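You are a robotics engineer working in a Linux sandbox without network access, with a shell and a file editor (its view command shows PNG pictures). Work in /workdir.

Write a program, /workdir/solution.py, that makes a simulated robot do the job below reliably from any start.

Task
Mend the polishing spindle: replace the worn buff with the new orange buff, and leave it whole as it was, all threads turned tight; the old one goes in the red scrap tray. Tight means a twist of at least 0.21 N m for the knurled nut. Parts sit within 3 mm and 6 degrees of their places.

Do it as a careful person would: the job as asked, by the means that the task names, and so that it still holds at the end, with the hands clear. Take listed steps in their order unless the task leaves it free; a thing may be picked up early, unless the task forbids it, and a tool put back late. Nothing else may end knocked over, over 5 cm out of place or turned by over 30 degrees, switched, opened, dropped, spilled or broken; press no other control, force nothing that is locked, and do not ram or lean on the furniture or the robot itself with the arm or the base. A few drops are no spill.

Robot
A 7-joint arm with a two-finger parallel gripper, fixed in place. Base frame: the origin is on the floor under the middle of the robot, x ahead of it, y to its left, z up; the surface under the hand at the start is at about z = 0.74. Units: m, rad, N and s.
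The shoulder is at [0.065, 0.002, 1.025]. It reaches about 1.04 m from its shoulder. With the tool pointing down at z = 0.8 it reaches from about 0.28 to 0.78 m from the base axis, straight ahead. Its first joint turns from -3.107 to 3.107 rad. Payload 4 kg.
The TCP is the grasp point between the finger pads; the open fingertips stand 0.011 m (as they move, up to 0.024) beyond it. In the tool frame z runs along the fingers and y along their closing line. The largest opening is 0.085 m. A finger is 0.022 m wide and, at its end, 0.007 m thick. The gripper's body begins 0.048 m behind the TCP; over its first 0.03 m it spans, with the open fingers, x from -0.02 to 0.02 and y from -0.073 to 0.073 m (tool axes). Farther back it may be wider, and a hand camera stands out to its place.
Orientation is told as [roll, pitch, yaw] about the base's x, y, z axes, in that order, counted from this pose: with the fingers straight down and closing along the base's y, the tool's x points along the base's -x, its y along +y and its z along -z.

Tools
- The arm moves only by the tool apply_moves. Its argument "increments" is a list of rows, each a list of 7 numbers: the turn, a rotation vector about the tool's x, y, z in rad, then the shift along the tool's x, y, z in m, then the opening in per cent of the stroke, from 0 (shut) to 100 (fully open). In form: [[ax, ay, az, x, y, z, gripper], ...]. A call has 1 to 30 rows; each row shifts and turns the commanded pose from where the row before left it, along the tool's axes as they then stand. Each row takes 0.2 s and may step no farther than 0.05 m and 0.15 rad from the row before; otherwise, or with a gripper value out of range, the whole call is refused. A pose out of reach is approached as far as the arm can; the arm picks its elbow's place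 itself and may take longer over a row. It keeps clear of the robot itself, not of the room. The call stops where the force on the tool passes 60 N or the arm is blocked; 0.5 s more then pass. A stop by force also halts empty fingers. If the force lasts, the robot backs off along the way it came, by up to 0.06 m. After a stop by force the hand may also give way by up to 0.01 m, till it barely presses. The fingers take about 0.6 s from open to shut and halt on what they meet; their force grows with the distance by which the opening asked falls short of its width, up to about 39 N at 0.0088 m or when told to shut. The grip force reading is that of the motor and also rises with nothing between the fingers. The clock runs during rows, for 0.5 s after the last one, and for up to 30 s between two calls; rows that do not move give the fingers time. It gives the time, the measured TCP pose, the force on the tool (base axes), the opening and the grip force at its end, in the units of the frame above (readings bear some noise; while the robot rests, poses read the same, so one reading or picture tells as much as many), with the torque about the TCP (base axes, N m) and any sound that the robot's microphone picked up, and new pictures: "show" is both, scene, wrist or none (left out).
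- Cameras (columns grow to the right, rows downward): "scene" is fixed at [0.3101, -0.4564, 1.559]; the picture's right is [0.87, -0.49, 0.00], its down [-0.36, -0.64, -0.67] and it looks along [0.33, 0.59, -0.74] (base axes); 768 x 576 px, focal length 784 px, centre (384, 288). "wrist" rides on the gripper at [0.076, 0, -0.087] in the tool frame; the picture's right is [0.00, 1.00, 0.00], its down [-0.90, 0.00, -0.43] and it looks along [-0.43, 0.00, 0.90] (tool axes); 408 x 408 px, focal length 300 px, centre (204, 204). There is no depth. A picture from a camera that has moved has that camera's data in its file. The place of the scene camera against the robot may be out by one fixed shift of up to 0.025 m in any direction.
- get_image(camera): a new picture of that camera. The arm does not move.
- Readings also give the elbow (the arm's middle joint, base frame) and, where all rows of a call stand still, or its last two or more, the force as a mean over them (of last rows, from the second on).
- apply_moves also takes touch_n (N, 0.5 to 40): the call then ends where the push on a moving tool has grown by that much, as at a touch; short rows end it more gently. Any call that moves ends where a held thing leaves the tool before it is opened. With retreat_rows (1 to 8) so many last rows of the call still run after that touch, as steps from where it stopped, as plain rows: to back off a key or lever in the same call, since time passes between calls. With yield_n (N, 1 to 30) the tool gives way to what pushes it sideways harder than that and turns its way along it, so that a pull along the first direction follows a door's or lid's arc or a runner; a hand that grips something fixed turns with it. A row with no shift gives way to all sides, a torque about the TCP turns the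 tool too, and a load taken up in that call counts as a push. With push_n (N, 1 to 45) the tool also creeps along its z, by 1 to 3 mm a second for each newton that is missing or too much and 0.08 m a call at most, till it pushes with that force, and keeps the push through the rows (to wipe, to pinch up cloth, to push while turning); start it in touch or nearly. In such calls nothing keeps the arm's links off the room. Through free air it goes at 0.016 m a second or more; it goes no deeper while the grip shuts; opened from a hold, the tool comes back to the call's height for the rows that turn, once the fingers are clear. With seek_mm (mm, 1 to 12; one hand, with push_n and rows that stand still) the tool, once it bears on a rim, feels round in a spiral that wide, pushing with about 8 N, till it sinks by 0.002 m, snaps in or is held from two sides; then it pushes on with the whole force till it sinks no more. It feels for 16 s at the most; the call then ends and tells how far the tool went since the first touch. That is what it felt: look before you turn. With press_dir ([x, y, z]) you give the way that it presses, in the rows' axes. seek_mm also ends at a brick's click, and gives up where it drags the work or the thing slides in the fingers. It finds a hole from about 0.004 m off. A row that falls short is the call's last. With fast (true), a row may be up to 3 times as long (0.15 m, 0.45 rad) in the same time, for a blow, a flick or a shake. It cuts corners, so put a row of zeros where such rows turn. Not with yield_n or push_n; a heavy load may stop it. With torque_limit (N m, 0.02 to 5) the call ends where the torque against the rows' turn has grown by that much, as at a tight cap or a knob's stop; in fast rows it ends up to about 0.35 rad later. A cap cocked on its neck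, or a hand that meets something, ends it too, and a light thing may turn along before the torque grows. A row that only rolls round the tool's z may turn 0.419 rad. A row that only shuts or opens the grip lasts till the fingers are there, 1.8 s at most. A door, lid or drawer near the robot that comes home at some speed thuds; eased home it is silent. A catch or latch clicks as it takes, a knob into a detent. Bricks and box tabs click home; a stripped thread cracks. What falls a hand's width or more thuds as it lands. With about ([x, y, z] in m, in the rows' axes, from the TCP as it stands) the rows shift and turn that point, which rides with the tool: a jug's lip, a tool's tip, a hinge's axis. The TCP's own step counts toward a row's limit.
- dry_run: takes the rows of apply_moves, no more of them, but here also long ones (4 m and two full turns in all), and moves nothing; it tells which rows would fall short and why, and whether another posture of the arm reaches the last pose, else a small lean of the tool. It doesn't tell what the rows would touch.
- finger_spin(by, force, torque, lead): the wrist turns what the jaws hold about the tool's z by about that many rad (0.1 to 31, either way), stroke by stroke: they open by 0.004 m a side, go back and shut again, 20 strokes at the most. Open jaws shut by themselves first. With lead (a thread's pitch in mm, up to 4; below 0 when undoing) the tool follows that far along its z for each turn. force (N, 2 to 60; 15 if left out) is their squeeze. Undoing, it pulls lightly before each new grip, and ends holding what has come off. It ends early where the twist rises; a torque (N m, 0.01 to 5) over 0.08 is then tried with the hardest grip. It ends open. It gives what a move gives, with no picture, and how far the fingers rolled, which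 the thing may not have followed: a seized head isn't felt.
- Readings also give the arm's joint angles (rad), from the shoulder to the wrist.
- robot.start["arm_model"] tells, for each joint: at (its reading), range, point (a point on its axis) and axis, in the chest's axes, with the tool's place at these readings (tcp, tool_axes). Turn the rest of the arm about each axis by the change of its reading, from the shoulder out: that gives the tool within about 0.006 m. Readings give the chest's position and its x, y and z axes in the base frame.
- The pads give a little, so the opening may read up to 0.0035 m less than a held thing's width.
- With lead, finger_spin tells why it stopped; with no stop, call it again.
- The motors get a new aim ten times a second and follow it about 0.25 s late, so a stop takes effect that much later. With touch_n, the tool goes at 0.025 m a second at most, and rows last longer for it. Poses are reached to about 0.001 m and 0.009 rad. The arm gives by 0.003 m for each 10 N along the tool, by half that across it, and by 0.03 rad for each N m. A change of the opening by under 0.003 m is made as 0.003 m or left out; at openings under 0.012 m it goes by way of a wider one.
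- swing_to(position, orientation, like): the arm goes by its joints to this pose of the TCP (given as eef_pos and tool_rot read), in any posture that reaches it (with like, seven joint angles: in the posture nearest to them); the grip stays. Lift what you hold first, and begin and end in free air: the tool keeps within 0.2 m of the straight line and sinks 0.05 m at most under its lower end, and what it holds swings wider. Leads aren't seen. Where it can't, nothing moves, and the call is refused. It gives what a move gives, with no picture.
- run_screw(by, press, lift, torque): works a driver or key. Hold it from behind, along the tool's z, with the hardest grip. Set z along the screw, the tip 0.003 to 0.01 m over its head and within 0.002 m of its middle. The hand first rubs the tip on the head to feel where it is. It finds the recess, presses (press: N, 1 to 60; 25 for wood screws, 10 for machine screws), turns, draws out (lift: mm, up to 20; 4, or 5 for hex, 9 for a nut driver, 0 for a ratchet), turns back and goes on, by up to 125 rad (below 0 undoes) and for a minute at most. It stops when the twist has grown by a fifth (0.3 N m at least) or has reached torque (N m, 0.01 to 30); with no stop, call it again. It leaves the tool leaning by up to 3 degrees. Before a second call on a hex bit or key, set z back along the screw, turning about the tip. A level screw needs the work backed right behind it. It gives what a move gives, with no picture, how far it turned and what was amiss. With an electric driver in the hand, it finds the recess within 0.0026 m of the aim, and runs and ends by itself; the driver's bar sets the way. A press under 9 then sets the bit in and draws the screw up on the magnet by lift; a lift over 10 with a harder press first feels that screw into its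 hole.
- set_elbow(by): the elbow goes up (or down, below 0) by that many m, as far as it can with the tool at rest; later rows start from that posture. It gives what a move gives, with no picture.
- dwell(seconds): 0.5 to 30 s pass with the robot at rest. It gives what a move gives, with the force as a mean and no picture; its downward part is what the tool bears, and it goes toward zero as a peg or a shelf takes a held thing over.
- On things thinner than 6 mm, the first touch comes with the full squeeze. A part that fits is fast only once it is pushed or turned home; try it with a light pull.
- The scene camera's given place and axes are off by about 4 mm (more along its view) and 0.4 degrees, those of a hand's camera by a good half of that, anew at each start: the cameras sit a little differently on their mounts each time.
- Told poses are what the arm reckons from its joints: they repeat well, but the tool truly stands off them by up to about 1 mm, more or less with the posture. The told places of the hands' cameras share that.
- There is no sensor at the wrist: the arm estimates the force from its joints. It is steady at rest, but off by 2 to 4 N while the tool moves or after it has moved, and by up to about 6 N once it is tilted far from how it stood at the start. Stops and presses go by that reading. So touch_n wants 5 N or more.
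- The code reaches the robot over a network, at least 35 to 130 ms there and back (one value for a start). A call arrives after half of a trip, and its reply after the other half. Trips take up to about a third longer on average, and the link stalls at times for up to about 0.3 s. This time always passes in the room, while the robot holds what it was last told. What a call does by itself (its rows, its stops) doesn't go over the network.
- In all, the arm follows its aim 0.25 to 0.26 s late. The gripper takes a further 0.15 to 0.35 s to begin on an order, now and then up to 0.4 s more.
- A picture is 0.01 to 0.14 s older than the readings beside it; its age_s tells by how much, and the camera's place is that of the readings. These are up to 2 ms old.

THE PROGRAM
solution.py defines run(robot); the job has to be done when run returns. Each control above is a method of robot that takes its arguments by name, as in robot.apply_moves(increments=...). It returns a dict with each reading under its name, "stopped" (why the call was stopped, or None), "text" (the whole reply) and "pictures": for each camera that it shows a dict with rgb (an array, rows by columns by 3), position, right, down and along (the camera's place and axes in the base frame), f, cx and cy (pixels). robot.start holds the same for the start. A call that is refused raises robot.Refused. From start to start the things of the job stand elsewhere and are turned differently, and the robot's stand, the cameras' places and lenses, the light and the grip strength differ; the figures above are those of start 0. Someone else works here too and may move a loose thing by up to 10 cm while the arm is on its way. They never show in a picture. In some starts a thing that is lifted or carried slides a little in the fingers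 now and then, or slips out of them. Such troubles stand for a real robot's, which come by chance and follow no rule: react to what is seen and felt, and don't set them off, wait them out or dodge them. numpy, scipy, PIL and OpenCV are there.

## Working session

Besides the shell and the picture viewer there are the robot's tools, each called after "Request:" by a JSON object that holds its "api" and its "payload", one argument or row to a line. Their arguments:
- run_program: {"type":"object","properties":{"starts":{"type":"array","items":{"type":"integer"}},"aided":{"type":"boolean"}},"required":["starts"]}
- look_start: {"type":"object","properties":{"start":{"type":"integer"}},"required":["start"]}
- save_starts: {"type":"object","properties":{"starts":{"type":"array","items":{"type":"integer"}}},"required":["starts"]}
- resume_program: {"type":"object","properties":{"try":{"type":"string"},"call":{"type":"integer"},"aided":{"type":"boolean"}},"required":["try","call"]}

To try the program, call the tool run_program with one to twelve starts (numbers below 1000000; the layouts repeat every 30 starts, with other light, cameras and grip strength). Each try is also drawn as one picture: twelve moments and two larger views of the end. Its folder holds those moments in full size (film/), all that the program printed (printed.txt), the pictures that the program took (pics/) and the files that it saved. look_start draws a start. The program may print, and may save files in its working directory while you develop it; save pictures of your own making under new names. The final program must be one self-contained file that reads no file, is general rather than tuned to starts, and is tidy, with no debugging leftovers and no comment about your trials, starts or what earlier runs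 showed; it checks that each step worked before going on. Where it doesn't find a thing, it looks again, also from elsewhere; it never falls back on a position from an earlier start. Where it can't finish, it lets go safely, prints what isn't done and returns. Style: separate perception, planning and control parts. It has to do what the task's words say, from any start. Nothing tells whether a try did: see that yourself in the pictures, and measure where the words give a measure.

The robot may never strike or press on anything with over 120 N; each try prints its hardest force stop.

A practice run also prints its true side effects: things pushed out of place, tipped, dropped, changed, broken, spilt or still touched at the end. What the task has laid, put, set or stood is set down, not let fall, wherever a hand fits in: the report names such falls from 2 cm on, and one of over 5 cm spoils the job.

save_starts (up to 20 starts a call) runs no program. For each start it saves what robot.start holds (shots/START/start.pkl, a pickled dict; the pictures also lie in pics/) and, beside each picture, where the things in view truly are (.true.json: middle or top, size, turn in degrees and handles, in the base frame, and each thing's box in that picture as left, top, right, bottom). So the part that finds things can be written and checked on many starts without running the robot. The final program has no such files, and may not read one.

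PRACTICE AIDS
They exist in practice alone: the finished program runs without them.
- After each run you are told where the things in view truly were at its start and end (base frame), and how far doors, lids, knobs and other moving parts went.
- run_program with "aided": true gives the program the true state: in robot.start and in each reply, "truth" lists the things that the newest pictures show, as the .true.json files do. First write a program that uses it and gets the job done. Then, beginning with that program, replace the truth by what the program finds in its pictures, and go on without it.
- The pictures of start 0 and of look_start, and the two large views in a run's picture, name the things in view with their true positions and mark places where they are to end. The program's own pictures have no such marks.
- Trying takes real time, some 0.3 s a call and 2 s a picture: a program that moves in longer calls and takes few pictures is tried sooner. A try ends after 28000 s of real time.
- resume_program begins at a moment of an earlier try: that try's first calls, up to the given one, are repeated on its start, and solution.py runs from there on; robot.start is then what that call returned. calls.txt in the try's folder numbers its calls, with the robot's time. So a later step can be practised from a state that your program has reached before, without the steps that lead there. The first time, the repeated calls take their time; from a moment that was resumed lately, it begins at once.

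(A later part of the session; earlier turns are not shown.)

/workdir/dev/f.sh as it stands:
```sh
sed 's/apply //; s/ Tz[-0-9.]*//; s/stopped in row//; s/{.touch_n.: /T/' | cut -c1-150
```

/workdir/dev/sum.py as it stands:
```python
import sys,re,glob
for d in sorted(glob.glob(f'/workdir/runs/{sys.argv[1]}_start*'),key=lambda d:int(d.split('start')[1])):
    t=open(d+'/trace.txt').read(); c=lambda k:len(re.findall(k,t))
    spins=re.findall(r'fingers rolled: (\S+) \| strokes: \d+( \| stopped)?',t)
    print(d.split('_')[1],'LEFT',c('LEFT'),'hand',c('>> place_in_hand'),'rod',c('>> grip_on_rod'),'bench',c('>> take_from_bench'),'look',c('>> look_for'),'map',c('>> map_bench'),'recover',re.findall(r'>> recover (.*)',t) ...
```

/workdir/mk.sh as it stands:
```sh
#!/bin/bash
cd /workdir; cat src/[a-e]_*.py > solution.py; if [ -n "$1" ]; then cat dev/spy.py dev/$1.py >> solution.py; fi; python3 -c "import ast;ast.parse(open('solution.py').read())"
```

Request:
{"api": "run_program", "payload": {
  "starts": [7,14,5],
  "aided": true
}}

```text
start 7: the program ran to its end; ended at 519 s after 332 calls; force stops 0; side effects: none; picture: runs/045_start7/film.png
truly, at the start (base frame, m): new orange buff middle [0.579, -0.125, 0.748], turned -155.0 degrees; yellow buff middle [0.595, 0.01, 0.83], turned -90.0 degrees; white buff middle [0.595, 0.01, 0.86], turned -90.0 degrees; steel flange middle [0.595, 0.01, 0.874], turned -90.0 degrees; knurled nut middle [0.595, 0.01, 0.887], turned -90.0 degrees; red tip cap middle [0.595, 0.01, 0.905], turned -90.0 degrees; worn buff middle [0.595, 0.01, 0.8], turned -90.0 degrees; red scrap tray top [0.655, 0.23, 0.744], turned -90.0 degrees
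truly, at the end (base frame, m): new orange buff middle [0.579, -0.125, 0.748], turned -155.0 degrees; yellow buff middle [0.595, 0.01, 0.83], turned -90.0 degrees; white buff middle [0.595, 0.01, 0.86], turned -90.0 degrees; steel flange middle [0.421, 0.142, 0.746], turned -4.0 degrees; knurled nut middle [0.461, 0.07, 0.746], turned -135.0 degrees; red tip cap middle [0.493, 0.134, 0.749], turned 127.0 degrees; worn buff middle [0.595, 0.01, 0.8], turned -90.0 degrees; red scrap tray top [0.655, 0.23, 0.744], turned -90.0 degrees; scrap tray middle [0.655, 0.23, 0.754], turned -90.0 degrees
leaned [0.492, 0.132, 0.749] tilt 0 call 52
laid [0.483, 0.247, 0.749] tilt 180 call 69
[-0. -0. -1.]
righted [0.493, 0.134, 0.749] tilt 0 call 134
upside down [0.531, 0.232, 0.746] tilt 180 call 268
righted [0.421, 0.142, 0.746] tilt 0 call 332

start 14: the program ran to its end; ended at 88 s after 63 calls; force stops 0; side effects: none; picture: runs/045_start14/film.png
truly, at the start (base frame, m): new orange buff middle [0.74, -0.1, 0.748], turned -12.0 degrees; yellow buff middle [0.645, 0.06, 0.83], turned -90.0 degrees; white buff middle [0.645, 0.06, 0.86], turned -90.0 degrees; steel flange middle [0.645, 0.06, 0.874], turned -90.0 degrees; knurled nut middle [0.645, 0.06, 0.887], turned -90.0 degrees; red tip cap middle [0.645, 0.06, 0.905], turned -90.0 degrees; worn buff middle [0.645, 0.06, 0.8], turned -90.0 degrees; red scrap tray top [0.705, 0.28, 0.744], turned -90.0 degrees
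truly, at the end (base frame, m): new orange buff middle [0.74, -0.1, 0.748], turned -12.0 degrees; yellow buff middle [0.645, 0.06, 0.83], turned -90.0 degrees; white buff middle [0.645, 0.06, 0.86], turned -90.0 degrees; steel flange middle [0.645, 0.06, 0.874], turned -90.0 degrees; knurled nut middle [0.645, 0.06, 0.887], turned -90.0 degrees; red tip cap middle [0.535, 0.187, 0.749], turned -83.0 degrees; worn buff middle [0.645, 0.06, 0.8], turned -90.0 degrees; red scrap tray top [0.705, 0.28, 0.744], turned -90.0 degrees; scrap tray middle [0.705, 0.28, 0.754], turned -90.0 degrees; leaflet middle [0.947, 0.019, 0.873], turned -83.0 degrees
leaned [0.544, 0.177, 0.749] tilt 0 call 52
TROUBLE Slipped()

start 5: the program ran to its end; ended at 501 s after 298 calls; force stops 0; side effects: none; picture: runs/045_start5/film.png
truly, at the start (base frame, m): new orange buff middle [0.626, -0.225, 0.748], turned -161.0 degrees; yellow buff middle [0.595, -0.04, 0.83], turned -90.0 degrees; white buff middle [0.595, -0.04, 0.86], turned -90.0 degrees; steel flange middle [0.595, -0.04, 0.874], turned -90.0 degrees; knurled nut middle [0.595, -0.04, 0.887], turned -90.0 degrees; red tip cap middle [0.595, -0.04, 0.905], turned -90.0 degrees; worn buff middle [0.595, -0.04, 0.8], turned -90.0 degrees; red scrap tray top [0.655, 0.18, 0.744], turned -90.0 degrees; scrap tray middle [0.655, 0.18, 0.754], turned -90.0 degrees
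truly, at the end (base frame, m): new orange buff middle [0.626, -0.225, 0.748], turned -161.0 degrees; yellow buff middle [0.595, -0.04, 0.83], turned -90.0 degrees; white buff middle [0.595, -0.04, 0.86], turned -90.0 degrees; steel flange middle [0.446, 0.135, 0.746], turned -64.0 degrees; knurled nut middle [0.526, 0.142, 0.746], turned -122.0 degrees; red tip cap middle [0.494, 0.079, 0.749], turned -143.0 degrees; worn buff middle [0.595, -0.04, 0.8], turned -90.0 degrees; red scrap tray top [0.655, 0.18, 0.744], turned -90.0 degrees; scrap tray middle [0.655, 0.18, 0.754], turned -90.0 degrees
leaned [0.494, 0.079, 0.749] tilt 0 call 52
laid [0.474, 0.219, 0.75] tilt 90 call 69
[ 0.7071 -0.7071  0.    ]
upside down [0.495, 0.077, 0.751] tilt 135 call 90
righted [0.494, 0.079, 0.749] tilt 0 call 143
upside down [0.46, 0.216, 0.746] tilt 180 call 256
righted [0.446, 0.135, 0.746] tilt 0 call 298
```

```bash
cd /workdir; F() { grep -v "swing\|fit r" | grep -A1 "^>> \(let_go\|recover\)\|!!" | grep -v '^--\|^>> let_go'| sh dev/f.sh | sed 's/F\[[^]]*\]//'; }; for s in 7 5; do awk '/!! laid/{f=1} /take_off knu/{f=0} /!! upside/{f=1} f' runs/045_start$s/trace.txt | F; echo; done; tail -14 runs/045_start14/trace.txt | sh dev/f.sh
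```

```text
!! laid
>> locate tip cap
#97 t142 n1  p[0.4871, 0.2454, 0.7641]  g36.0/0.1 red ti[0.476, 0.255, 0.75] t90
#117 t177 n1  p[0.4864, 0.1461, 0.7628]  g35.6/0.0 red ti[0.486, 0.147, 0.749] t0
#132 t195 n1  p[0.4907, 0.1399, 0.7676]  g36.0/0.1 red ti[0.493, 0.134, 0.749] t0
!! righted
!! upside down
>> take_from_bench steel flange
#281 t452 n1  p[0.5051, 0.2432, 0.7702]  g53.6/0.1 steel [0.508, 0.239, 0.746] t180
#295 t474 n1  p[0.5193, 0.2328, 0.7819]  g54.3/0.1 steel [0.525, 0.233, 0.746] t0
#314 t499 n1  p[0.4175, 0.1472, 0.7715]  g54.3/0.1 steel [0.421, 0.142, 0.746] t0
#330 t516 n1  p[0.4174, 0.1476, 0.7715]  g54.3/0.1 steel [0.421, 0.142, 0.746] t0
!! righted

!! laid
>> locate tip cap
#88 t136 n1  p[0.4867, 0.0906, 0.7635]  g36.3/0.1 red ti[0.495, 0.077, 0.751] t135
!! upside down
>> take_from_bench tip cap
#109 t167 n1  p[0.4862, 0.0899, 0.7633]  g36.0/0.1 red ti[0.487, 0.084, 0.75] t90
#127 t196 n1  p[0.4874, 0.0902, 0.7639]  g35.7/0.0 red ti[0.489, 0.089, 0.749] t0
#141 t214 n1  p[0.4908, 0.0839, 0.767]  g36.0/0.0 red ti[0.494, 0.079, 0.749] t0
!! righted
!! upside down
>> take_from_bench steel flange
#269 t454 n1  p[0.4498, 0.2266, 0.7703]  g53.7/0.2 steel [0.454, 0.223, 0.746] t180
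#280 t475 n1  p[0.462, 0.2143, 0.7631]  g53.7/0.1 steel [0.46, 0.216, 0.746] t0
#296 t498 n1  p[0.4421, 0.1396, 0.77]  g54.3/0.0 steel [0.446, 0.135, 0.746] t0
!! righted

   fit r10.0 z0.754 at [0.5435 0.1767] moved [-0.5  0.7] r10.08 s1.00
>> red_anyway [0.5435 0.1767]
<< red_anyway False
<< locate (array([0.5435, 0.1767]), array([0., 0., 1.]))
>> pick tip cap [0.5435 0.1767] 
#58 t82 n1  p[0.539, 0.1822, 0.7876] F[1.3, -0.4, -0.5] g35.9/0.0 red ti[0.544, 0.177, 0.749] t0
#59 t83 n3 T7} p[0.5388, 0.1824, 0.7773] F[0.9, -0.6, -0.5] g35.5/0.0 red ti[0.544, 0.177, 0.749] t0
#60 t84 n3 T7} p[0.5391, 0.1825, 0.7674] F[0.4, 1.1, 0.9] g35.5/0.0 red ti[0.544, 0.177, 0.749] t0
#61 t85 n1  p[0.5391, 0.1824, 0.7672] F[0.9, 1.0, 2.1] g20.0/39.1 red ti[0.544, 0.176, 0.75] t0
#62 t86 n3  p[0.5391, 0.1819, 0.8069] F[0.1, -0.7, -1.6] g20.0/38.8 red ti[0.544, 0.176, 0.789] t0
<< pick True
>> turn_over tip cap
>> set_down tip cap [0.534 0.294] -0.9
#63 t88 n7  p[0.5397, 0.1822, 0.8861] F[-0.2, 1.1, -0.5] g0.0/31.4  4: LEFT | red ti[0.535, 0.187, 0.749] t0
```

```bash
cd /workdir; awk '/^#288 /{f=1} /^#297 /{f=0} f' runs/045_start7/trace.txt | cut -c1-260 | sed "s/the commanded pose now lies on the row's line, as far along as the tool got//"; awk '/^#276 /{f=1} /^#281 /{f=0} f' runs/045_start5/trace.txt | cut -c1-200;  grep ">> set_down" runs/045_start7/trace.txt | tail -7
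```

```text
#288 t461 apply n3  p[0.5019, 0.2451, 0.8005] F[-1.3, -3.0, -1.4] Tz0.17 g37.6/38.9 steel [0.508, 0.238, 0.785] t180
<< pick True
#289 t465 apply n15  p[0.5183, 0.23, 0.8039] F[3.4, 2.1, -3.9] Tz0.44 g37.6/39.0 steel [0.506, 0.242, 0.802] t65
>> set_down steel flange [0.51  0.238] -0.9
#290 t467 apply n7  p[0.5178, 0.2311, 0.9643] F[2.3, 3.4, -4.3] Tz0.42 g37.6/38.4 steel [0.505, 0.243, 0.962] t66
#291 t468 apply n2  p[0.5194, 0.2315, 0.9635] F[2.5, 1.5, -2.4] Tz0.31 g37.6/38.7 steel [0.505, 0.24, 0.962] t65
#292 t470 apply n7  p[0.5183, 0.2337, 0.7938] F[2.5, 1.3, -3.6] Tz0.23 g37.6/38.5 steel [0.504, 0.243, 0.792] t65
#293 t471 apply n8 {'touch_n': 6} p[0.5189, 0.2332, 0.7817] F[1.2, 2.6, -1.5] Tz0.25 g37.6/38.7 stopped in row 5: TOUCH;  | steel [0.504, 0.243, 0.78] t66
#294 t472 apply n5 {'touch_n': 6} p[0.5193, 0.2329, 0.7814] F[2.3, 2.2, -2.1] Tz0.28 g37.6/38.6 stopped in row 3: TOUCH;  | steel [0.505, 0.242, 0.779] t66
>> let_go steel flange
#295 t474 apply n1  p[0.5193, 0.2328, 0.7819] F[1.9, 2.7, -0.5] Tz0.29 g54.3/0.1 steel [0.525, 0.233, 0.746] t0
#296 t476 apply n10  p[0.5215, 0.2309, 0.9633] F[2.7, 2.7, -4.3] Tz0.32 g54.3/0.0 steel [0.525, 0.233, 0.746] t0
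>> locate steel flange
#276 t465 apply n3  p[0.4461, 0.2296, 0.8011] F[1.6, -0.4, -1.2] Tz-0.18 g36.9/34.7 steel [0.454, 0.222, 0.786] t180
<< pick True
#277 t470 apply n15  p[0.4618, 0.2153, 0.803] F[1.4, -1.3, -0.1] Tz-0.06 g36.9/34.1 steel [0.449, 0.228, 0.799] t65
>> set_down steel flange [0.454 0.222] -0.9
#278 t471 apply n1  p[0.4622, 0.2135, 0.7932] F[1.9, 0.1, -1.1] Tz0.16 g36.9/35.3 steel [0.449, 0.226, 0.79] t65
#279 t473 apply n8 {'touch_n': 6} p[0.4621, 0.2143, 0.7631] F[2.1, -0.4, -0.1] Tz0.20 g36.9/34.3 steel [0.449, 0.226, 0.76] t65
>> let_go steel flange
#280 t475 apply n1  p[0.462, 0.2143, 0.7631] F[1.9, -0.3, 0.3] Tz0.17 g53.7/0.1 steel [0.46, 0.216, 0.746] t0
>> set_down steel flange [0.422 0.142] 0.7
>> set_down steel flange [0.51  0.238] 0.7
>> set_down steel flange [0.51  0.238] -0.9
>> set_down steel flange [0.51  0.238] 0.7
>> set_down steel flange [0.51  0.238] -0.9
>> set_down steel flange [0.422 0.142] 0.7
>> set_down steel flange [0.422 0.142] 0.7
```

```bash
cd /workdir; ./mk.sh t1
```

```text
(no output)
```

Request:
{"api": "run_program", "payload": {
  "starts": [30,31,32,33,34,35,36,37,38,39,40,41],
  "aided": true
}}

```text
start 30: the program ran to its end; ended at 960 s after 534 calls; force stops 0; side effects: none; picture: runs/046_start30/film.png
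truly, at the start (base frame, m): new orange buff middle [0.593, -0.147, 0.748], turned 118.0 degrees; yellow buff middle [0.595, 0.06, 0.83], turned -90.0 degrees; white buff middle [0.595, 0.06, 0.86], turned -90.0 degrees; steel flange middle [0.595, 0.06, 0.874], turned -90.0 degrees; knurled nut middle [0.595, 0.06, 0.887], turned -90.0 degrees; red tip cap middle [0.595, 0.06, 0.905], turned -90.0 degrees; worn buff middle [0.595, 0.06, 0.8], turned -90.0 degrees; red scrap tray top [0.655, 0.28, 0.744], turned -90.0 degrees
truly, at the end (base frame, m): new orange buff middle [0.595, 0.06, 0.8], turned 114.0 degrees; yellow buff middle [0.595, 0.06, 0.83], turned -87.0 degrees; white buff middle [0.595, 0.06, 0.86], turned -90.0 degrees; steel flange middle [0.595, 0.06, 0.874], turned -91.0 degrees; knurled nut middle [0.595, 0.06, 0.887], turned 145.0 degrees; red tip cap middle [0.595, 0.06, 0.905], turned -88.0 degrees; worn buff middle [0.652, 0.278, 0.752], turned -72.0 degrees; red scrap tray top [0.655, 0.28, 0.744], turned -90.0 degrees; scrap tray middle [0.655, 0.28, 0.754], turned -90.0 degrees

start 31: the program ran to its end; ended at 891 s after 497 calls; force stops 0; side effects: none; picture: runs/046_start31/film.png
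truly, at the start (base frame, m): new orange buff middle [0.689, -0.24, 0.748], turned -8.0 degrees; yellow buff middle [0.595, 0.01, 0.83], turned -90.0 degrees; white buff middle [0.595, 0.01, 0.86], turned -90.0 degrees; steel flange middle [0.595, 0.01, 0.874], turned -90.0 degrees; knurled nut middle [0.595, 0.01, 0.887], turned -90.0 degrees; red tip cap middle [0.595, 0.01, 0.905], turned -90.0 degrees; worn buff middle [0.595, 0.01, 0.8], turned -90.0 degrees; red scrap tray top [0.655, 0.23, 0.744], turned -90.0 degrees
truly, at the end (base frame, m): new orange buff middle [0.595, 0.01, 0.8], turned 10.0 degrees; yellow buff middle [0.595, 0.01, 0.83], turned -83.0 degrees; black spacer middle [0.595, 0.01, 0.845], turned -90.0 degrees; white buff middle [0.595, 0.01, 0.86], turned -89.0 degrees; steel flange middle [0.595, 0.01, 0.874], turned -89.0 degrees; knurled nut middle [0.595, 0.01, 0.887], turned 140.0 degrees; red tip cap middle [0.595, 0.01, 0.905], turned -88.0 degrees; worn buff middle [0.653, 0.227, 0.752], turned -71.0 degrees; red scrap tray top [0.655, 0.23, 0.744], turned -90.0 degrees; scrap tray middle [0.655, 0.23, 0.754], turned -90.0 degrees

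start 32: the program ran to its end; ended at 1096 s after 618 calls; force stops 0; side effects: none; picture: runs/046_start32/film.png
truly, at the start (base frame, m): new orange buff middle [0.695, -0.182, 0.748], turned -40.0 degrees; yellow buff middle [0.695, -0.04, 0.83], turned -90.0 degrees; white buff middle [0.695, -0.04, 0.86], turned -90.0 degrees; steel flange middle [0.695, -0.04, 0.874], turned -90.0 degrees; knurled nut middle [0.695, -0.04, 0.887], turned -90.0 degrees; red tip cap middle [0.695, -0.04, 0.905], turned -90.0 degrees; worn buff middle [0.695, -0.04, 0.8], turned -90.0 degrees; red scrap tray top [0.755, 0.18, 0.744], turned -90.0 degrees
truly, at the end (base frame, m): new orange buff middle [0.695, -0.04, 0.8], turned -29.0 degrees; yellow buff middle [0.695, -0.04, 0.83], turned -87.0 degrees; white buff middle [0.695, -0.04, 0.86], turned -87.0 degrees; steel flange middle [0.695, -0.04, 0.874], turned -89.0 degrees; knurled nut middle [0.695, -0.04, 0.887], turned 146.0 degrees; red tip cap middle [0.695, -0.04, 0.905], turned -89.0 degrees; worn buff middle [0.747, 0.177, 0.752], turned -72.0 degrees; red scrap tray top [0.754, 0.18, 0.744], turned -90.0 degrees; scrap tray middle [0.754, 0.18, 0.754], turned -90.0 degrees

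start 33: the program ran to its end; ended at 547 s after 336 calls; force stops 0; side effects: none; picture: runs/046_start33/film.png
truly, at the start (base frame, m): new orange buff middle [0.544, -0.196, 0.748], turned -91.0 degrees; yellow buff middle [0.645, -0.04, 0.83], turned -90.0 degrees; white buff middle [0.645, -0.04, 0.86], turned -90.0 degrees; steel flange middle [0.645, -0.04, 0.874], turned -90.0 degrees; knurled nut middle [0.645, -0.04, 0.887], turned -90.0 degrees; red tip cap middle [0.645, -0.04, 0.905], turned -90.0 degrees; worn buff middle [0.645, -0.04, 0.8], turned -90.0 degrees; red scrap tray top [0.705, 0.18, 0.744], turned -90.0 degrees
truly, at the end (base frame, m): new orange buff middle [0.645, -0.04, 0.8], turned -93.0 degrees; black spacer middle [0.589, 0.238, 0.747], turned -63.0 degrees; yellow buff middle [0.477, -0.058, 0.748], turned -92.0 degrees; black spacer middle [0.454, 0.174, 0.747], turned -65.0 degrees; white buff middle [0.541, 0.166, 0.748], turned -68.0 degrees; steel flange middle [0.469, 0.094, 0.746], turned -75.0 degrees; knurled nut middle [0.51, 0.022, 0.746], turned -142.0 degrees; red tip cap middle [0.542, 0.086, 0.749], turned -77.0 degrees; worn buff middle [0.702, 0.184, 0.752], turned -70.0 degrees; red scrap tray top [0.705, 0.18, 0.744], turned -90.0 degrees; leaflet middle [0.882, -0.154, 0.873], turned -86.0 degrees; scrap tray middle [0.705, 0.18, 0.754], turned -90.0 degrees
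Stopped: the arm was stopped: stopped in row 6: the arm was blocked (hand on something outside); the commanded pose is now the measured one. Not done: put on the new buff; put on the lower spacer; put on the yellow buff; put on the upper spacer; put on the white buff; put on the steel flange; put on the knurled nut; tighten the nut; put on the tip cap; check that the worn buff is still in the tray

start 34: the program ran to its end; ended at 994 s after 545 calls; force stops 0; side effects: none; picture: runs/046_start34/film.png
truly, at the start (base frame, m): new orange buff middle [0.611, -0.174, 0.748], turned -23.0 degrees; yellow buff middle [0.595, 0.01, 0.83], turned -90.0 degrees; white buff middle [0.595, 0.01, 0.86], turned -90.0 degrees; steel flange middle [0.595, 0.01, 0.874], turned -90.0 degrees; knurled nut middle [0.595, 0.01, 0.887], turned -90.0 degrees; red tip cap middle [0.595, 0.01, 0.905], turned -90.0 degrees; worn buff middle [0.595, 0.01, 0.8], turned -90.0 degrees; red scrap tray top [0.655, 0.23, 0.744], turned -90.0 degrees
truly, at the end (base frame, m): new orange buff middle [0.595, 0.01, 0.8], turned -6.0 degrees; yellow buff middle [0.595, 0.01, 0.83], turned -85.0 degrees; black spacer middle [0.595, 0.01, 0.845], turned -89.0 degrees; white buff middle [0.595, 0.01, 0.86], turned -88.0 degrees; steel flange middle [0.595, 0.01, 0.874], turned -86.0 degrees; knurled nut middle [0.595, 0.01, 0.887], turned 149.0 degrees; red tip cap middle [0.595, 0.01, 0.905], turned -89.0 degrees; worn buff middle [0.651, 0.228, 0.752], turned -65.0 degrees; red scrap tray top [0.655, 0.23, 0.744], turned -90.0 degrees; scrap tray middle [0.655, 0.23, 0.754], turned -90.0 degrees; orange bung middle [0.775, 0.635, 0.756], turned -90.0 degrees

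start 35: the program ran to its end; ended at 1007 s after 572 calls; force stops 0; side effects: none; picture: runs/046_start35/film.png
truly, at the start (base frame, m): new orange buff middle [0.626, -0.225, 0.748], turned -161.0 degrees; yellow buff middle [0.595, -0.04, 0.83], turned -90.0 degrees; white buff middle [0.595, -0.04, 0.86], turned -90.0 degrees; steel flange middle [0.595, -0.04, 0.874], turned -90.0 degrees; knurled nut middle [0.595, -0.04, 0.887], turned -90.0 degrees; red tip cap middle [0.595, -0.04, 0.905], turned -90.0 degrees; worn buff middle [0.595, -0.04, 0.8], turned -90.0 degrees; red scrap tray top [0.655, 0.18, 0.744], turned -90.0 degrees
truly, at the end (base frame, m): new orange buff middle [0.595, -0.04, 0.8], turned -147.0 degrees; yellow buff middle [0.595, -0.04, 0.83], turned -87.0 degrees; white buff middle [0.595, -0.04, 0.86], turned -89.0 degrees; steel flange middle [0.595, -0.04, 0.874], turned -81.0 degrees; knurled nut middle [0.595, -0.04, 0.887], turned 138.0 degrees; red tip cap middle [0.595, -0.04, 0.905], turned -88.0 degrees; worn buff middle [0.654, 0.183, 0.752], turned -68.0 degrees; red scrap tray top [0.655, 0.18, 0.744], turned -90.0 degrees; scrap tray middle [0.655, 0.18, 0.754], turned -90.0 degrees

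start 36: the program ran to its end; ended at 910 s after 506 calls; force stops 0; side effects: none; picture: runs/046_start36/film.png
truly, at the start (base frame, m): new orange buff middle [0.66, -0.179, 0.748], turned -109.0 degrees; yellow buff middle [0.645, 0.01, 0.83], turned -90.0 degrees; white buff middle [0.645, 0.01, 0.86], turned -90.0 degrees; steel flange middle [0.645, 0.01, 0.874], turned -90.0 degrees; knurled nut middle [0.645, 0.01, 0.887], turned -90.0 degrees; red tip cap middle [0.645, 0.01, 0.905], turned -90.0 degrees; worn buff middle [0.645, 0.01, 0.8], turned -90.0 degrees; red scrap tray top [0.705, 0.23, 0.744], turned -90.0 degrees
truly, at the end (base frame, m): new orange buff middle [0.645, 0.01, 0.8], turned -96.0 degrees; yellow buff middle [0.645, 0.01, 0.83], turned -87.0 degrees; black spacer middle [0.645, 0.01, 0.845], turned -89.0 degrees; white buff middle [0.645, 0.01, 0.86], turned -85.0 degrees; steel flange middle [0.645, 0.01, 0.874], turned -89.0 degrees; knurled nut middle [0.645, 0.01, 0.887], turned 140.0 degrees; red tip cap middle [0.645, 0.01, 0.905], turned -87.0 degrees; worn buff middle [0.704, 0.231, 0.752], turned -71.0 degrees; red scrap tray top [0.705, 0.23, 0.744], turned -90.0 degrees; scrap tray middle [0.705, 0.23, 0.754], turned -90.0 degrees; orange bung middle [0.825, 0.635, 0.756], turned -90.0 degrees

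start 37: the program ran to its end; ended at 931 s after 504 calls; force stops 0; side effects: none; picture: runs/046_start37/film.png
truly, at the start (base frame, m): new orange buff middle [0.579, -0.125, 0.748], turned -155.0 degrees; yellow buff middle [0.595, 0.01, 0.83], turned -90.0 degrees; white buff middle [0.595, 0.01, 0.86], turned -90.0 degrees; steel flange middle [0.595, 0.01, 0.874], turned -90.0 degrees; knurled nut middle [0.595, 0.01, 0.887], turned -90.0 degrees; red tip cap middle [0.595, 0.01, 0.905], turned -90.0 degrees; worn buff middle [0.595, 0.01, 0.8], turned -90.0 degrees; red scrap tray top [0.655, 0.23, 0.744], turned -90.0 degrees
truly, at the end (base frame, m): new orange buff middle [0.595, 0.01, 0.8], turned -142.0 degrees; yellow buff middle [0.595, 0.01, 0.83], turned -85.0 degrees; black spacer middle [0.595, 0.01, 0.845], turned -90.0 degrees; white buff middle [0.595, 0.01, 0.86], turned -84.0 degrees; steel flange middle [0.595, 0.01, 0.874], turned -89.0 degrees; knurled nut middle [0.595, 0.01, 0.887], turned 149.0 degrees; red tip cap middle [0.595, 0.01, 0.905], turned -88.0 degrees; worn buff middle [0.655, 0.229, 0.752], turned -69.0 degrees; red scrap tray top [0.655, 0.23, 0.744], turned -90.0 degrees; scrap tray middle [0.655, 0.23, 0.754], turned -90.0 degrees

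start 38: the program ran to its end; ended at 917 s after 496 calls; force stops 0; side effects: none; picture: runs/046_start38/film.png
truly, at the start (base frame, m): new orange buff middle [0.508, -0.356, 0.748], turned -4.0 degrees; yellow buff middle [0.545, -0.09, 0.83], turned -90.0 degrees; white buff middle [0.545, -0.09, 0.86], turned -90.0 degrees; steel flange middle [0.545, -0.09, 0.874], turned -90.0 degrees; knurled nut middle [0.545, -0.09, 0.887], turned -90.0 degrees; red tip cap middle [0.545, -0.09, 0.905], turned -90.0 degrees; worn buff middle [0.545, -0.09, 0.8], turned -90.0 degrees; red scrap tray top [0.605, 0.13, 0.744], turned -90.0 degrees
truly, at the end (base frame, m): new orange buff middle [0.545, -0.09, 0.8], turned 25.0 degrees; yellow buff middle [0.545, -0.09, 0.83], turned -94.0 degrees; black spacer middle [0.545, -0.09, 0.845], turned -91.0 degrees; white buff middle [0.545, -0.09, 0.86], turned -94.0 degrees; steel flange middle [0.545, -0.09, 0.874], turned -91.0 degrees; knurled nut middle [0.545, -0.09, 0.887], turned 139.0 degrees; red tip cap middle [0.545, -0.09, 0.905], turned -90.0 degrees; worn buff middle [0.605, 0.13, 0.752], turned -71.0 degrees; red scrap tray top [0.605, 0.13, 0.744], turned -90.0 degrees; scrap tray middle [0.605, 0.13, 0.754], turned -90.0 degrees

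start 39: the program ran to its end; ended at 1002 s after 548 calls; force stops 0; side effects: none; picture: runs/046_start39/film.png
truly, at the start (base frame, m): new orange buff middle [0.618, -0.134, 0.748], turned 77.0 degrees; black spacer middle [0.595, 0.01, 0.815], turned -90.0 degrees; yellow buff middle [0.595, 0.01, 0.83], turned -90.0 degrees; black spacer middle [0.595, 0.01, 0.845], turned -90.0 degrees; white buff middle [0.595, 0.01, 0.86], turned -90.0 degrees; steel flange middle [0.595, 0.01, 0.874], turned -90.0 degrees; knurled nut middle [0.595, 0.01, 0.887], turned -90.0 degrees; red tip cap middle [0.595, 0.01, 0.905], turned -90.0 degrees; worn buff middle [0.595, 0.01, 0.8], turned -90.0 degrees; red scrap tray top [0.655, 0.23, 0.744], turned -90.0 degrees
truly, at the end (base frame, m): new orange buff middle [0.595, 0.01, 0.8], turned 88.0 degrees; black spacer middle [0.595, 0.01, 0.815], turned 126.0 degrees; yellow buff middle [0.595, 0.01, 0.83], turned -84.0 degrees; black spacer middle [0.595, 0.01, 0.845], turned -89.0 degrees; white buff middle [0.595, 0.01, 0.86], turned -90.0 degrees; steel flange middle [0.595, 0.01, 0.874], turned -90.0 degrees; knurled nut middle [0.595, 0.01, 0.887], turned 144.0 degrees; red tip cap middle [0.595, 0.01, 0.905], turned -88.0 degrees; worn buff middle [0.654, 0.228, 0.752], turned -71.0 degrees; red scrap tray top [0.655, 0.23, 0.744], turned -90.0 degrees; scrap tray middle [0.655, 0.23, 0.754], turned -90.0 degrees; orange bung middle [0.775, 0.635, 0.756], turned -90.0 degrees

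start 40: the program ran to its end; ended at 912 s after 499 calls; force stops 0; side effects: none; picture: runs/046_start40/film.png
truly, at the start (base frame, m): new orange buff middle [0.727, -0.165, 0.748], turned 132.0 degrees; yellow buff middle [0.595, -0.04, 0.83], turned -90.0 degrees; white buff middle [0.595, -0.04, 0.86], turned -90.0 degrees; steel flange middle [0.595, -0.04, 0.874], turned -90.0 degrees; knurled nut middle [0.595, -0.04, 0.887], turned -90.0 degrees; red tip cap middle [0.595, -0.04, 0.905], turned -90.0 degrees; worn buff middle [0.595, -0.04, 0.8], turned -90.0 degrees; red scrap tray top [0.655, 0.18, 0.744], turned -90.0 degrees
truly, at the end (base frame, m): new orange buff middle [0.595, -0.04, 0.8], turned 144.0 degrees; yellow buff middle [0.595, -0.04, 0.83], turned -100.0 degrees; white buff middle [0.595, -0.04, 0.86], turned -88.0 degrees; steel flange middle [0.595, -0.04, 0.874], turned -91.0 degrees; knurled nut middle [0.595, -0.04, 0.887], turned 138.0 degrees; red tip cap middle [0.595, -0.04, 0.905], turned -89.0 degrees; worn buff middle [0.649, 0.184, 0.752], turned -68.0 degrees; red scrap tray top [0.654, 0.18, 0.744], turned -90.0 degrees; scrap tray middle [0.654, 0.18, 0.754], turned -90.0 degrees; orange bung middle [0.775, 0.585, 0.756], turned -90.0 degrees

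start 41: the program ran to its end; ended at 885 s after 494 calls; force stops 0; side effects: none; picture: runs/046_start41/film.png
truly, at the start (base frame, m): new orange buff middle [0.709, -0.217, 0.748], turned 103.0 degrees; yellow buff middle [0.645, -0.09, 0.83], turned -90.0 degrees; white buff middle [0.645, -0.09, 0.86], turned -90.0 degrees; steel flange middle [0.645, -0.09, 0.874], turned -90.0 degrees; knurled nut middle [0.645, -0.09, 0.887], turned -90.0 degrees; red tip cap middle [0.645, -0.09, 0.905], turned -90.0 degrees; worn buff middle [0.645, -0.09, 0.8], turned -90.0 degrees; red scrap tray top [0.705, 0.13, 0.744], turned -90.0 degrees
truly, at the end (base frame, m): new orange buff middle [0.645, -0.09, 0.8], turned 111.0 degrees; yellow buff middle [0.645, -0.09, 0.83], turned -92.0 degrees; black spacer middle [0.645, -0.09, 0.845], turned -91.0 degrees; white buff middle [0.645, -0.09, 0.86], turned -92.0 degrees; steel flange middle [0.645, -0.09, 0.874], turned -91.0 degrees; knurled nut middle [0.645, -0.09, 0.887], turned 138.0 degrees; red tip cap middle [0.645, -0.09, 0.905], turned -89.0 degrees; worn buff middle [0.703, 0.131, 0.752], turned -73.0 degrees; red scrap tray top [0.705, 0.13, 0.744], turned -90.0 degrees; scrap tray middle [0.705, 0.13, 0.754], turned -90.0 degrees
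```

```bash
cd /workdir; python3 dev/sum.py 046 | cut -c1-220; awk '/>> put_on new/{f=1} f' runs/046_start33/trace.txt | sh dev/f.sh | tail -42
```

```text
start30 LEFT 2 hand 11 rod 8 bench 9 look 0 map 0 recover ['lower spacer'] tray 2 ['pop', 'snap'] spin 15.9 15.7 7.5! 1.0! 
start31 LEFT 6 hand 11 rod 7 bench 8 look 0 map 0 recover [] tray 2 ['pop', 'snap'] spin 16.1 15.5 7.5! 0.0! 
start32 LEFT 12 hand 11 rod 10 bench 10 look 0 map 0 recover ['steel flange', 'steel flange', 'steel flange'] tray 2 ['pop', 'snap'] spin 15.7 15.5 7.4! 3.1 0.0! 
start33 LEFT 3 hand 2 rod 8 bench 2 look 0 map 0 recover ['new buff', 'new buff'] tray 1 ['pop'] spin  
start34 LEFT 8 hand 11 rod 7 bench 8 look 0 map 0 recover [] tray 2 ['pop', 'snap'] spin 15.9 15.9 7.0! 3.0! 
start35 LEFT 6 hand 15 rod 9 bench 9 look 0 map 0 recover ['steel flange'] tray 2 ['pop', 'snap'] spin 15.9 12.7 10.5! 0.0! 
start36 LEFT 5 hand 12 rod 7 bench 8 look 0 map 0 recover [] tray 2 ['pop', 'snap'] spin 15.7 15.7 7.6! 0.0! 
start37 LEFT 6 hand 11 rod 7 bench 8 look 0 map 0 recover [] tray 2 ['pop', 'snap'] spin 15.9 12.7 10.0! 3.0! 
start38 LEFT 3 hand 11 rod 7 bench 8 look 0 map 0 recover [] tray 2 ['pop', 'snap'] spin 16.2 15.7 7.8 0.0! 0.0! 
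start39 LEFT 5 hand 11 rod 8 bench 9 look 0 map 0 recover ['lower spacer'] tray 2 ['pop', 'snap'] spin 16.1 15.5 7.2! 3.1 1.0! 
start40 LEFT 4 hand 11 rod 7 bench 8 look 0 map 0 recover [] tray 2 ['pop', 'snap'] spin 16.1 15.7 7.3! 0.0! 
start41 LEFT 2 hand 11 rod 7 bench 8 look 0 map 0 recover [] tray 2 ['pop', 'snap'] spin 15.7 15.7 7.7! 0.0! 
>> pick new buff [0.4857 0.2534] 
#306 t509 n1  p[0.4817, 0.2565, 0.7851] F[1.3, -3.1, -1.3] g67.8/0.0 new or[0.486, 0.254, 0.748] t0
#307 t510 n3 T7} p[0.4825, 0.2565, 0.7749] F[1.0, -1.4, 0.1] g67.8/0.1 new or[0.486, 0.254, 0.748] t0
#308 t511 n3 T7} p[0.4824, 0.2564, 0.7649] F[1.0, -2.1, -0.7] g67.8/0.0 new or[0.486, 0.254, 0.748] t0
#309 t513 n1  p[0.4822, 0.2564, 0.765] F[1.2, -2.3, -1.2] g57.6/0.2 new or[0.486, 0.253, 0.748] t0
#310 t514 n1  p[0.4821, 0.2566, 0.7653] F[0.4, -1.9, -0.3] g48.3/2.1 new or[0.486, 0.253, 0.748] t0
#311 t515 n1  p[0.482, 0.2566, 0.7644] F[0.0, -0.6, -0.5] g68.5/0.1 new or[0.486, 0.253, 0.748] t0
#312 t516 n1  p[0.4828, 0.2562, 0.7649] F[0.1, -0.1, 0.0] g48.0/2.5 new or[0.487, 0.252, 0.748] t0
#313 t517 n1  p[0.4827, 0.2564, 0.7649] F[0.0, -0.1, 0.0] g48.0/3.1 new or[0.487, 0.252, 0.748] t0
#314 t518 n3  p[0.4827, 0.2562, 0.8048] F[1.9, -0.9, -2.2] g48.0/2.5 new or[0.487, 0.252, 0.788] t0
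<< pick True
>> thread_on new buff 0.792
#315 t520 n7  p[0.4826, 0.256, 0.9642] F[2.5, -1.9, -0.6] g48.0/2.9 new or[0.487, 0.252, 0.947] t0
#316 t523 n14  p[0.6433, -0.0358, 0.9649] F[-0.1, -0.1, -1.7] g48.0/2.9 new or[0.645, -0.041, 0.948] t0
#317 t524 n1  p[0.6438, -0.0358, 0.9469] F[-0.7, -3.0, -0.3] g48.0/2.6 new or[0.645, -0.041, 0.93] t0
>> place_in_hand new buff
   fit r26.0 z0.938 at [ 0.6443 -0.0417] moved [-1.  -1.5] r25.63 s0.86
<< place_in_hand [ 0.6443 -0.0417]
#319 t525 n1  p[0.6445, -0.0344, 0.9404] F[2.1, -1.1, 0.6] g48.0/3.0 new or[0.646, -0.04, 0.923] t0
#320 t526 n2 T9} p[0.6445, -0.0343, 0.9345] F[1.1, -3.3, 2.1] g48.0/2.8 new or[0.646, -0.04, 0.918] t0
#321 t527 n2 T9} p[0.6452, -0.0343, 0.9285] F[-0.9, -1.5, 2.6] g48.0/2.5 new or[0.646, -0.04, 0.912] t0
#322 t528 n3 T7} p[0.6443, -0.0349, 0.9193] F[-2.3, -0.7, -0.3] g47.7/2.1  3: LEFT | new or[0.645, -0.04, 0.904] t0
#323 t529 n2 T7} p[0.6442, -0.0347, 0.9122] F[-0.3, -2.1, 0.8] g47.7/1.9 new or[0.645, -0.04, 0.897] t0
>> place_in_hand new buff
   fit r26.0 z0.904 at [ 0.6448 -0.0407] moved [-0.6 -1.5] r26.20 s0.79
<< place_in_hand [ 0.6448 -0.0407]
#325 t530 n4 T9} p[0.6444, -0.0343, 0.9001] F[-2.3, -0.4, 1.3] g47.7/0.7 new or[0.645, -0.04, 0.885] t0
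#326 t532 n4 T9} p[0.6444, -0.0349, 0.8906] F[-3.9, -2.8, 4.3] g47.7/2.6 new or[0.645, -0.04, 0.885] t2
#327 t533 n4 T9} p[0.6446, -0.0351, 0.8769] F[-0.2, -3.3, 1.9] g47.7/2.3 new or[0.645, -0.04, 0.872] t1
#328 t534 n4 T9} p[0.6447, -0.0346, 0.866] F[-2.4, -3.5, 3.4] g47.7/1.9 new or[0.645, -0.04, 0.864] t1
#329 t536 n4 T9} p[0.6447, -0.0341, 0.8541] F[-5.2, -3.6, 3.0] g47.7/2.1 new or[0.645, -0.04, 0.86] t1
#330 t537 n4 T9} p[0.6449, -0.0341, 0.8419] F[-3.1, -2.2, 6.4] g47.7/2.8 new or[0.645, -0.04, 0.856] t2
#331 t539 n4 T9} p[0.6447, -0.0343, 0.8309] F[-4.9, -2.4, 4.5] g47.7/2.5 new or[0.645, -0.04, 0.854] t2
#332 t540 n4 T9} p[0.6462, -0.0335, 0.8159] F[0.3, -1.4, 0.7] g46.7/0.4 new or[0.645, -0.04, 0.843] t2
>> recover new buff
#333 t541 n1  p[0.6458, -0.0333, 0.8166] F[-3.8, -0.6, 0.9] g44.5/1.8 new or[0.645, -0.04, 0.844] t2
>> park new buff
>> set_down new buff [0.486 0.254] 0.7
#334 t543 n6  p[0.6417, -0.0346, 0.861] F[0.1, 0.2, -1.2] g43.5/0.0 stops so far: 1 |  6: the arm was blocked (hand on something outside) | new or[0.6
>> clear_hands
#335 t545 n1  p[0.6406, -0.0347, 0.8607] F[-1.2, -1.3, -1.0] g85.1/0.0 stops so far: 1 | new or[0.645, -0.04, 0.8] t0
#336 t546 n4  p[0.6405, -0.0342, 1.0137] F[-0.2, -1.6, 1.3] g85.1/0.0 stops so far: 1 | new or[0.645, -0.04, 0.8] t0
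```

```bash
cd /workdir; show() { grep -v "swing" runs/046_start$1/trace.txt | grep -B$2 "^>> recover" | sh dev/f.sh | sed "s/; the commanded pose now lies.*//"; echo; }; show 33 14 | head -16; show 32 9; show 35 12;  show 30 8; show 39 8
```

```text
#250 t430 n4  p[0.5454, -0.19, 0.8248] F[-0.6, 0.0, 1.8] g67.5/0.1 new or[0.544, -0.196, 0.748] t0
   fit r26.0 z0.756 at [ 0.5435 -0.197 ] moved [-0.5  1. ] r25.62 s1.00
   fit r26.0 z0.756 at [ 0.5435 -0.197 ] moved [-0.5  1. ] r25.62 s1.00
#252 t431 n1  p[0.543, -0.1926, 0.7951] F[1.2, -1.4, 0.9] g67.5/0.0 new or[0.546, -0.206, 0.748] t0
   fit r26.0 z0.756 at [ 0.5438 -0.1986] moved [-0.2 -0.6] r25.67 s1.00
   fit r26.0 z0.756 at [ 0.5438 -0.1986] moved [-0.2 -0.6] r25.67 s1.00
<< locate (array([ 0.5438, -0.1986]), array([0., 0., 1.]))
>> pick new buff [ 0.5438 -0.1986] 
#254 t432 n1  p[0.5431, -0.1941, 0.7852] F[0.8, -0.5, 1.2] g67.5/0.1 new or[0.558, -0.26, 0.748] t0
#255 t433 n3 T7} p[0.5428, -0.1941, 0.7742] F[1.1, -0.1, -0.6] g67.5/0.2 new or[0.558, -0.26, 0.748] t0
#256 t434 n3 T7} p[0.5436, -0.1938, 0.765] F[-1.0, -2.4, -0.8] g67.5/0.0 new or[0.558, -0.26, 0.748] t0
#257 t436 n1  p[0.5436, -0.1938, 0.765] F[-1.0, -2.2, -0.8] g47.7/0.0 new or[0.558, -0.26, 0.748] t0
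#258 t436 n1  p[0.5436, -0.1938, 0.765] F[-0.9, -2.2, -0.7] g47.7/0.0 new or[0.558, -0.26, 0.748] t0
#259 t438 n1  p[0.5436, -0.1938, 0.765] F[-1.0, -2.1, -0.7] g67.5/0.1 new or[0.558, -0.26, 0.748] t0
>> recover new buff
--
#106 t214 n2 T9} p[0.6934, -0.0337, 0.8995] F[-0.2, -0.3, 0.8] g53.6/0.0 steel [0.695, -0.04, 0.874] t0
#107 t215 n1  p[0.6932, -0.0341, 0.8995] F[-0.5, 0.4, 0.1] g21.2/38.5 steel [0.695, -0.04, 0.874] t0
<< grip_on_rod True
>> lift_off_rod steel flange
#108 t217 n4 T20} p[0.693, -0.034, 0.9117] F[1.0, -1.1, -3.0] g21.2/38.4 steel [0.695, -0.04, 0.886] t0
#109 t218 n4 T20} p[0.6931, -0.0334, 0.9238] F[0.5, -0.1, -2.4] g21.2/39.1 steel [0.695, -0.04, 0.898] t0
#110 t220 n4 T20} p[0.6928, -0.0336, 0.9359] F[0.0, 0.1, -1.5] g0.0/28.6  4: LEFT | steel [0.695, -0.04, 0.874] t0
#111 t220 n2 T20} p[0.6928, -0.0338, 0.9421] F[0.0, 0.7, -2.2] g0.0/28.9 steel [0.695, -0.04, 0.874] t0
#112 t221 n1  p[0.6923, -0.034, 0.9641] F[0.1, 0.6, -1.3] g0.0/28.6 steel [0.695, -0.04, 0.874] t0
>> recover steel flange
--
   fit r19.0 z0.744 at [0.5418 0.1355] moved [ 1.8 -0.5] r18.64 s1.00
   fit r19.0 z0.744 at [0.5418 0.1355] moved [ 1.8 -0.5] r18.64 s1.00
<< locate (array([0.5418, 0.1355]), array([0., 0., 1.]))
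>> pick steel flange [0.5418 0.1355] 
#437 t653 n1  p[0.5374, 0.1407, 0.7916] F[0.4, 0.7, 1.0] g54.0/0.1 steel [0.542, 0.135, 0.746] t0
#438 t655 n3 T7} p[0.5378, 0.1413, 0.7814] F[-0.3, -0.1, 0.7] g54.5/0.0 steel [0.542, 0.135, 0.746] t0
#439 t656 n3 T7} p[0.5379, 0.1412, 0.7715] F[0.4, -1.0, 1.3] g54.5/0.0 steel [0.542, 0.135, 0.746] t0
#440 t657 n1  p[0.5377, 0.1417, 0.7716] F[0.0, -0.3, 0.7] g21.2/38.8 steel [0.542, 0.136, 0.747] t0
#441 t658 n3  p[0.5378, 0.142, 0.8116] F[0.2, -0.6, -0.9] g0.0/29.4  3: LEFT | steel [0.542, 0.135, 0.746] t0
>> recover steel flange
--
>> pick steel flange [0.5191 0.0934] 
#483 t717 n1  p[0.5157, 0.0992, 0.7908] F[-0.3, -1.2, 1.8] g54.5/0.1 steel [0.519, 0.094, 0.746] t0
#484 t718 n3 T7} p[0.5162, 0.0996, 0.7813] F[0.0, -0.7, 2.1] g54.5/0.1 steel [0.519, 0.094, 0.746] t0
#485 t719 n3 T7} p[0.515, 0.1001, 0.7712] F[0.7, 0.3, 0.7] g54.5/0.1 steel [0.519, 0.094, 0.746] t0
#486 t721 n1  p[0.515, 0.0997, 0.7718] F[-0.7, 1.1, -0.3] g21.2/39.0 steel [0.519, 0.094, 0.747] t0
#487 t722 n3  p[0.5151, 0.0998, 0.8117] F[0.0, -0.7, -1.4] g21.2/0.0 steel [0.519, 0.094, 0.748] t4
<< pick True
>> thread_on steel flange 0.868
#488 t722 n7  p[0.5155, 0.0998, 0.817] F[-1.0, -1.3, -0.8] g0.0/31.9  1: LEFT | steel [0.519, 0.094, 0.746] t0
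>> recover steel flange

   fit r19.0 z0.744 at [0.4217 0.0946] moved [-0.3  0.6] r19.57 s1.00
   fit r19.0 z0.744 at [0.4217 0.0946] moved [-0.3  0.6] r19.57 s1.00
<< locate (array([0.4217, 0.0946]), array([0., 0., 1.]))
>> pick steel flange [0.4217 0.0946] 
#433 t637 n1  p[0.4176, 0.1006, 0.7914] F[0.3, 1.7, 1.1] g54.2/0.1 steel [0.422, 0.094, 0.746] t0
#434 t638 n3 T7} p[0.4182, 0.1005, 0.7812] F[0.1, 0.8, 1.1] g54.2/0.2 steel [0.422, 0.094, 0.746] t0
#435 t639 n3 T7} p[0.4183, 0.1006, 0.7716] F[0.4, 1.0, 0.7] g54.2/0.2 steel [0.422, 0.094, 0.746] t0
#436 t641 n1  p[0.4184, 0.1006, 0.7719] F[1.1, 1.6, 0.7] g21.1/35.1 steel [0.423, 0.094, 0.747] t0
#437 t642 n3  p[0.418, 0.1001, 0.8119] F[-0.8, 0.7, -0.7] g21.1/0.1 steel [0.421, 0.095, 0.751] t10
<< pick True
>> thread_on steel flange 0.868
#438 t643 n7  p[0.418, 0.1003, 0.8171] F[-0.8, 0.7, -1.1] g0.0/28.1  1: LEFT | steel [0.412, 0.095, 0.746] t0
>> recover steel flange

   fit r13.0 z0.754 at [0.4004 0.0211] moved [0.4 1.1] r12.77 s0.82
<< locate (array([0.4004, 0.0211]), array([0., 0., 1.]))
>> pick lower spacer [0.4004 0.0211] 
#287 t469 n1  p[0.3978, 0.0277, 0.7875] F[-0.2, -0.7, 0.9] g42.5/0.1 black [0.454, 0.078, 0.747] t0
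#288 t470 n3 T7} p[0.3977, 0.0279, 0.7774] F[-0.2, -0.6, 2.5] g42.5/0.1 black [0.454, 0.078, 0.747] t0
#289 t471 n3 T7} p[0.3973, 0.027, 0.7672] F[-0.7, -0.7, 1.1] g42.5/0.1 black [0.454, 0.078, 0.747] t0
#290 t473 n1  p[0.3971, 0.0267, 0.7673] F[0.3, -1.1, 0.7] g0.0/31.2 black [0.454, 0.078, 0.747] t0
#291 t474 n1  p[0.3971, 0.0267, 0.7673] F[0.3, -1.1, 0.8] g41.5/0.0 black [0.454, 0.078, 0.747] t0
>> recover lower spacer

   fit r13.0 z0.754 at [0.5507 0.3155] moved [0.7 1.5] r12.97 s1.00
<< locate (array([0.5507, 0.3155]), array([0., 0., 1.]))
>> pick lower spacer [0.5507 0.3155] 
#293 t479 n1  p[0.5452, 0.3198, 0.7871] F[-1.5, -0.3, 3.6] g41.9/0.0 black [0.406, 0.23, 0.747] t0
#294 t480 n3 T7} p[0.5463, 0.3202, 0.7772] F[-1.2, 1.2, 5.1] g41.9/0.1 black [0.406, 0.23, 0.747] t0
#295 t481 n3 T7} p[0.5454, 0.3198, 0.7673] F[0.0, 0.4, 4.1] g41.9/0.0 black [0.406, 0.23, 0.747] t0
#296 t482 n1  p[0.5457, 0.3198, 0.7674] F[0.0, 0.3, 4.1] g0.0/26.9 black [0.406, 0.23, 0.747] t0
#297 t483 n1  p[0.5457, 0.3198, 0.7674] F[0.1, 0.3, 4.2] g41.9/0.0 black [0.406, 0.23, 0.747] t0
>> recover lower spacer
```

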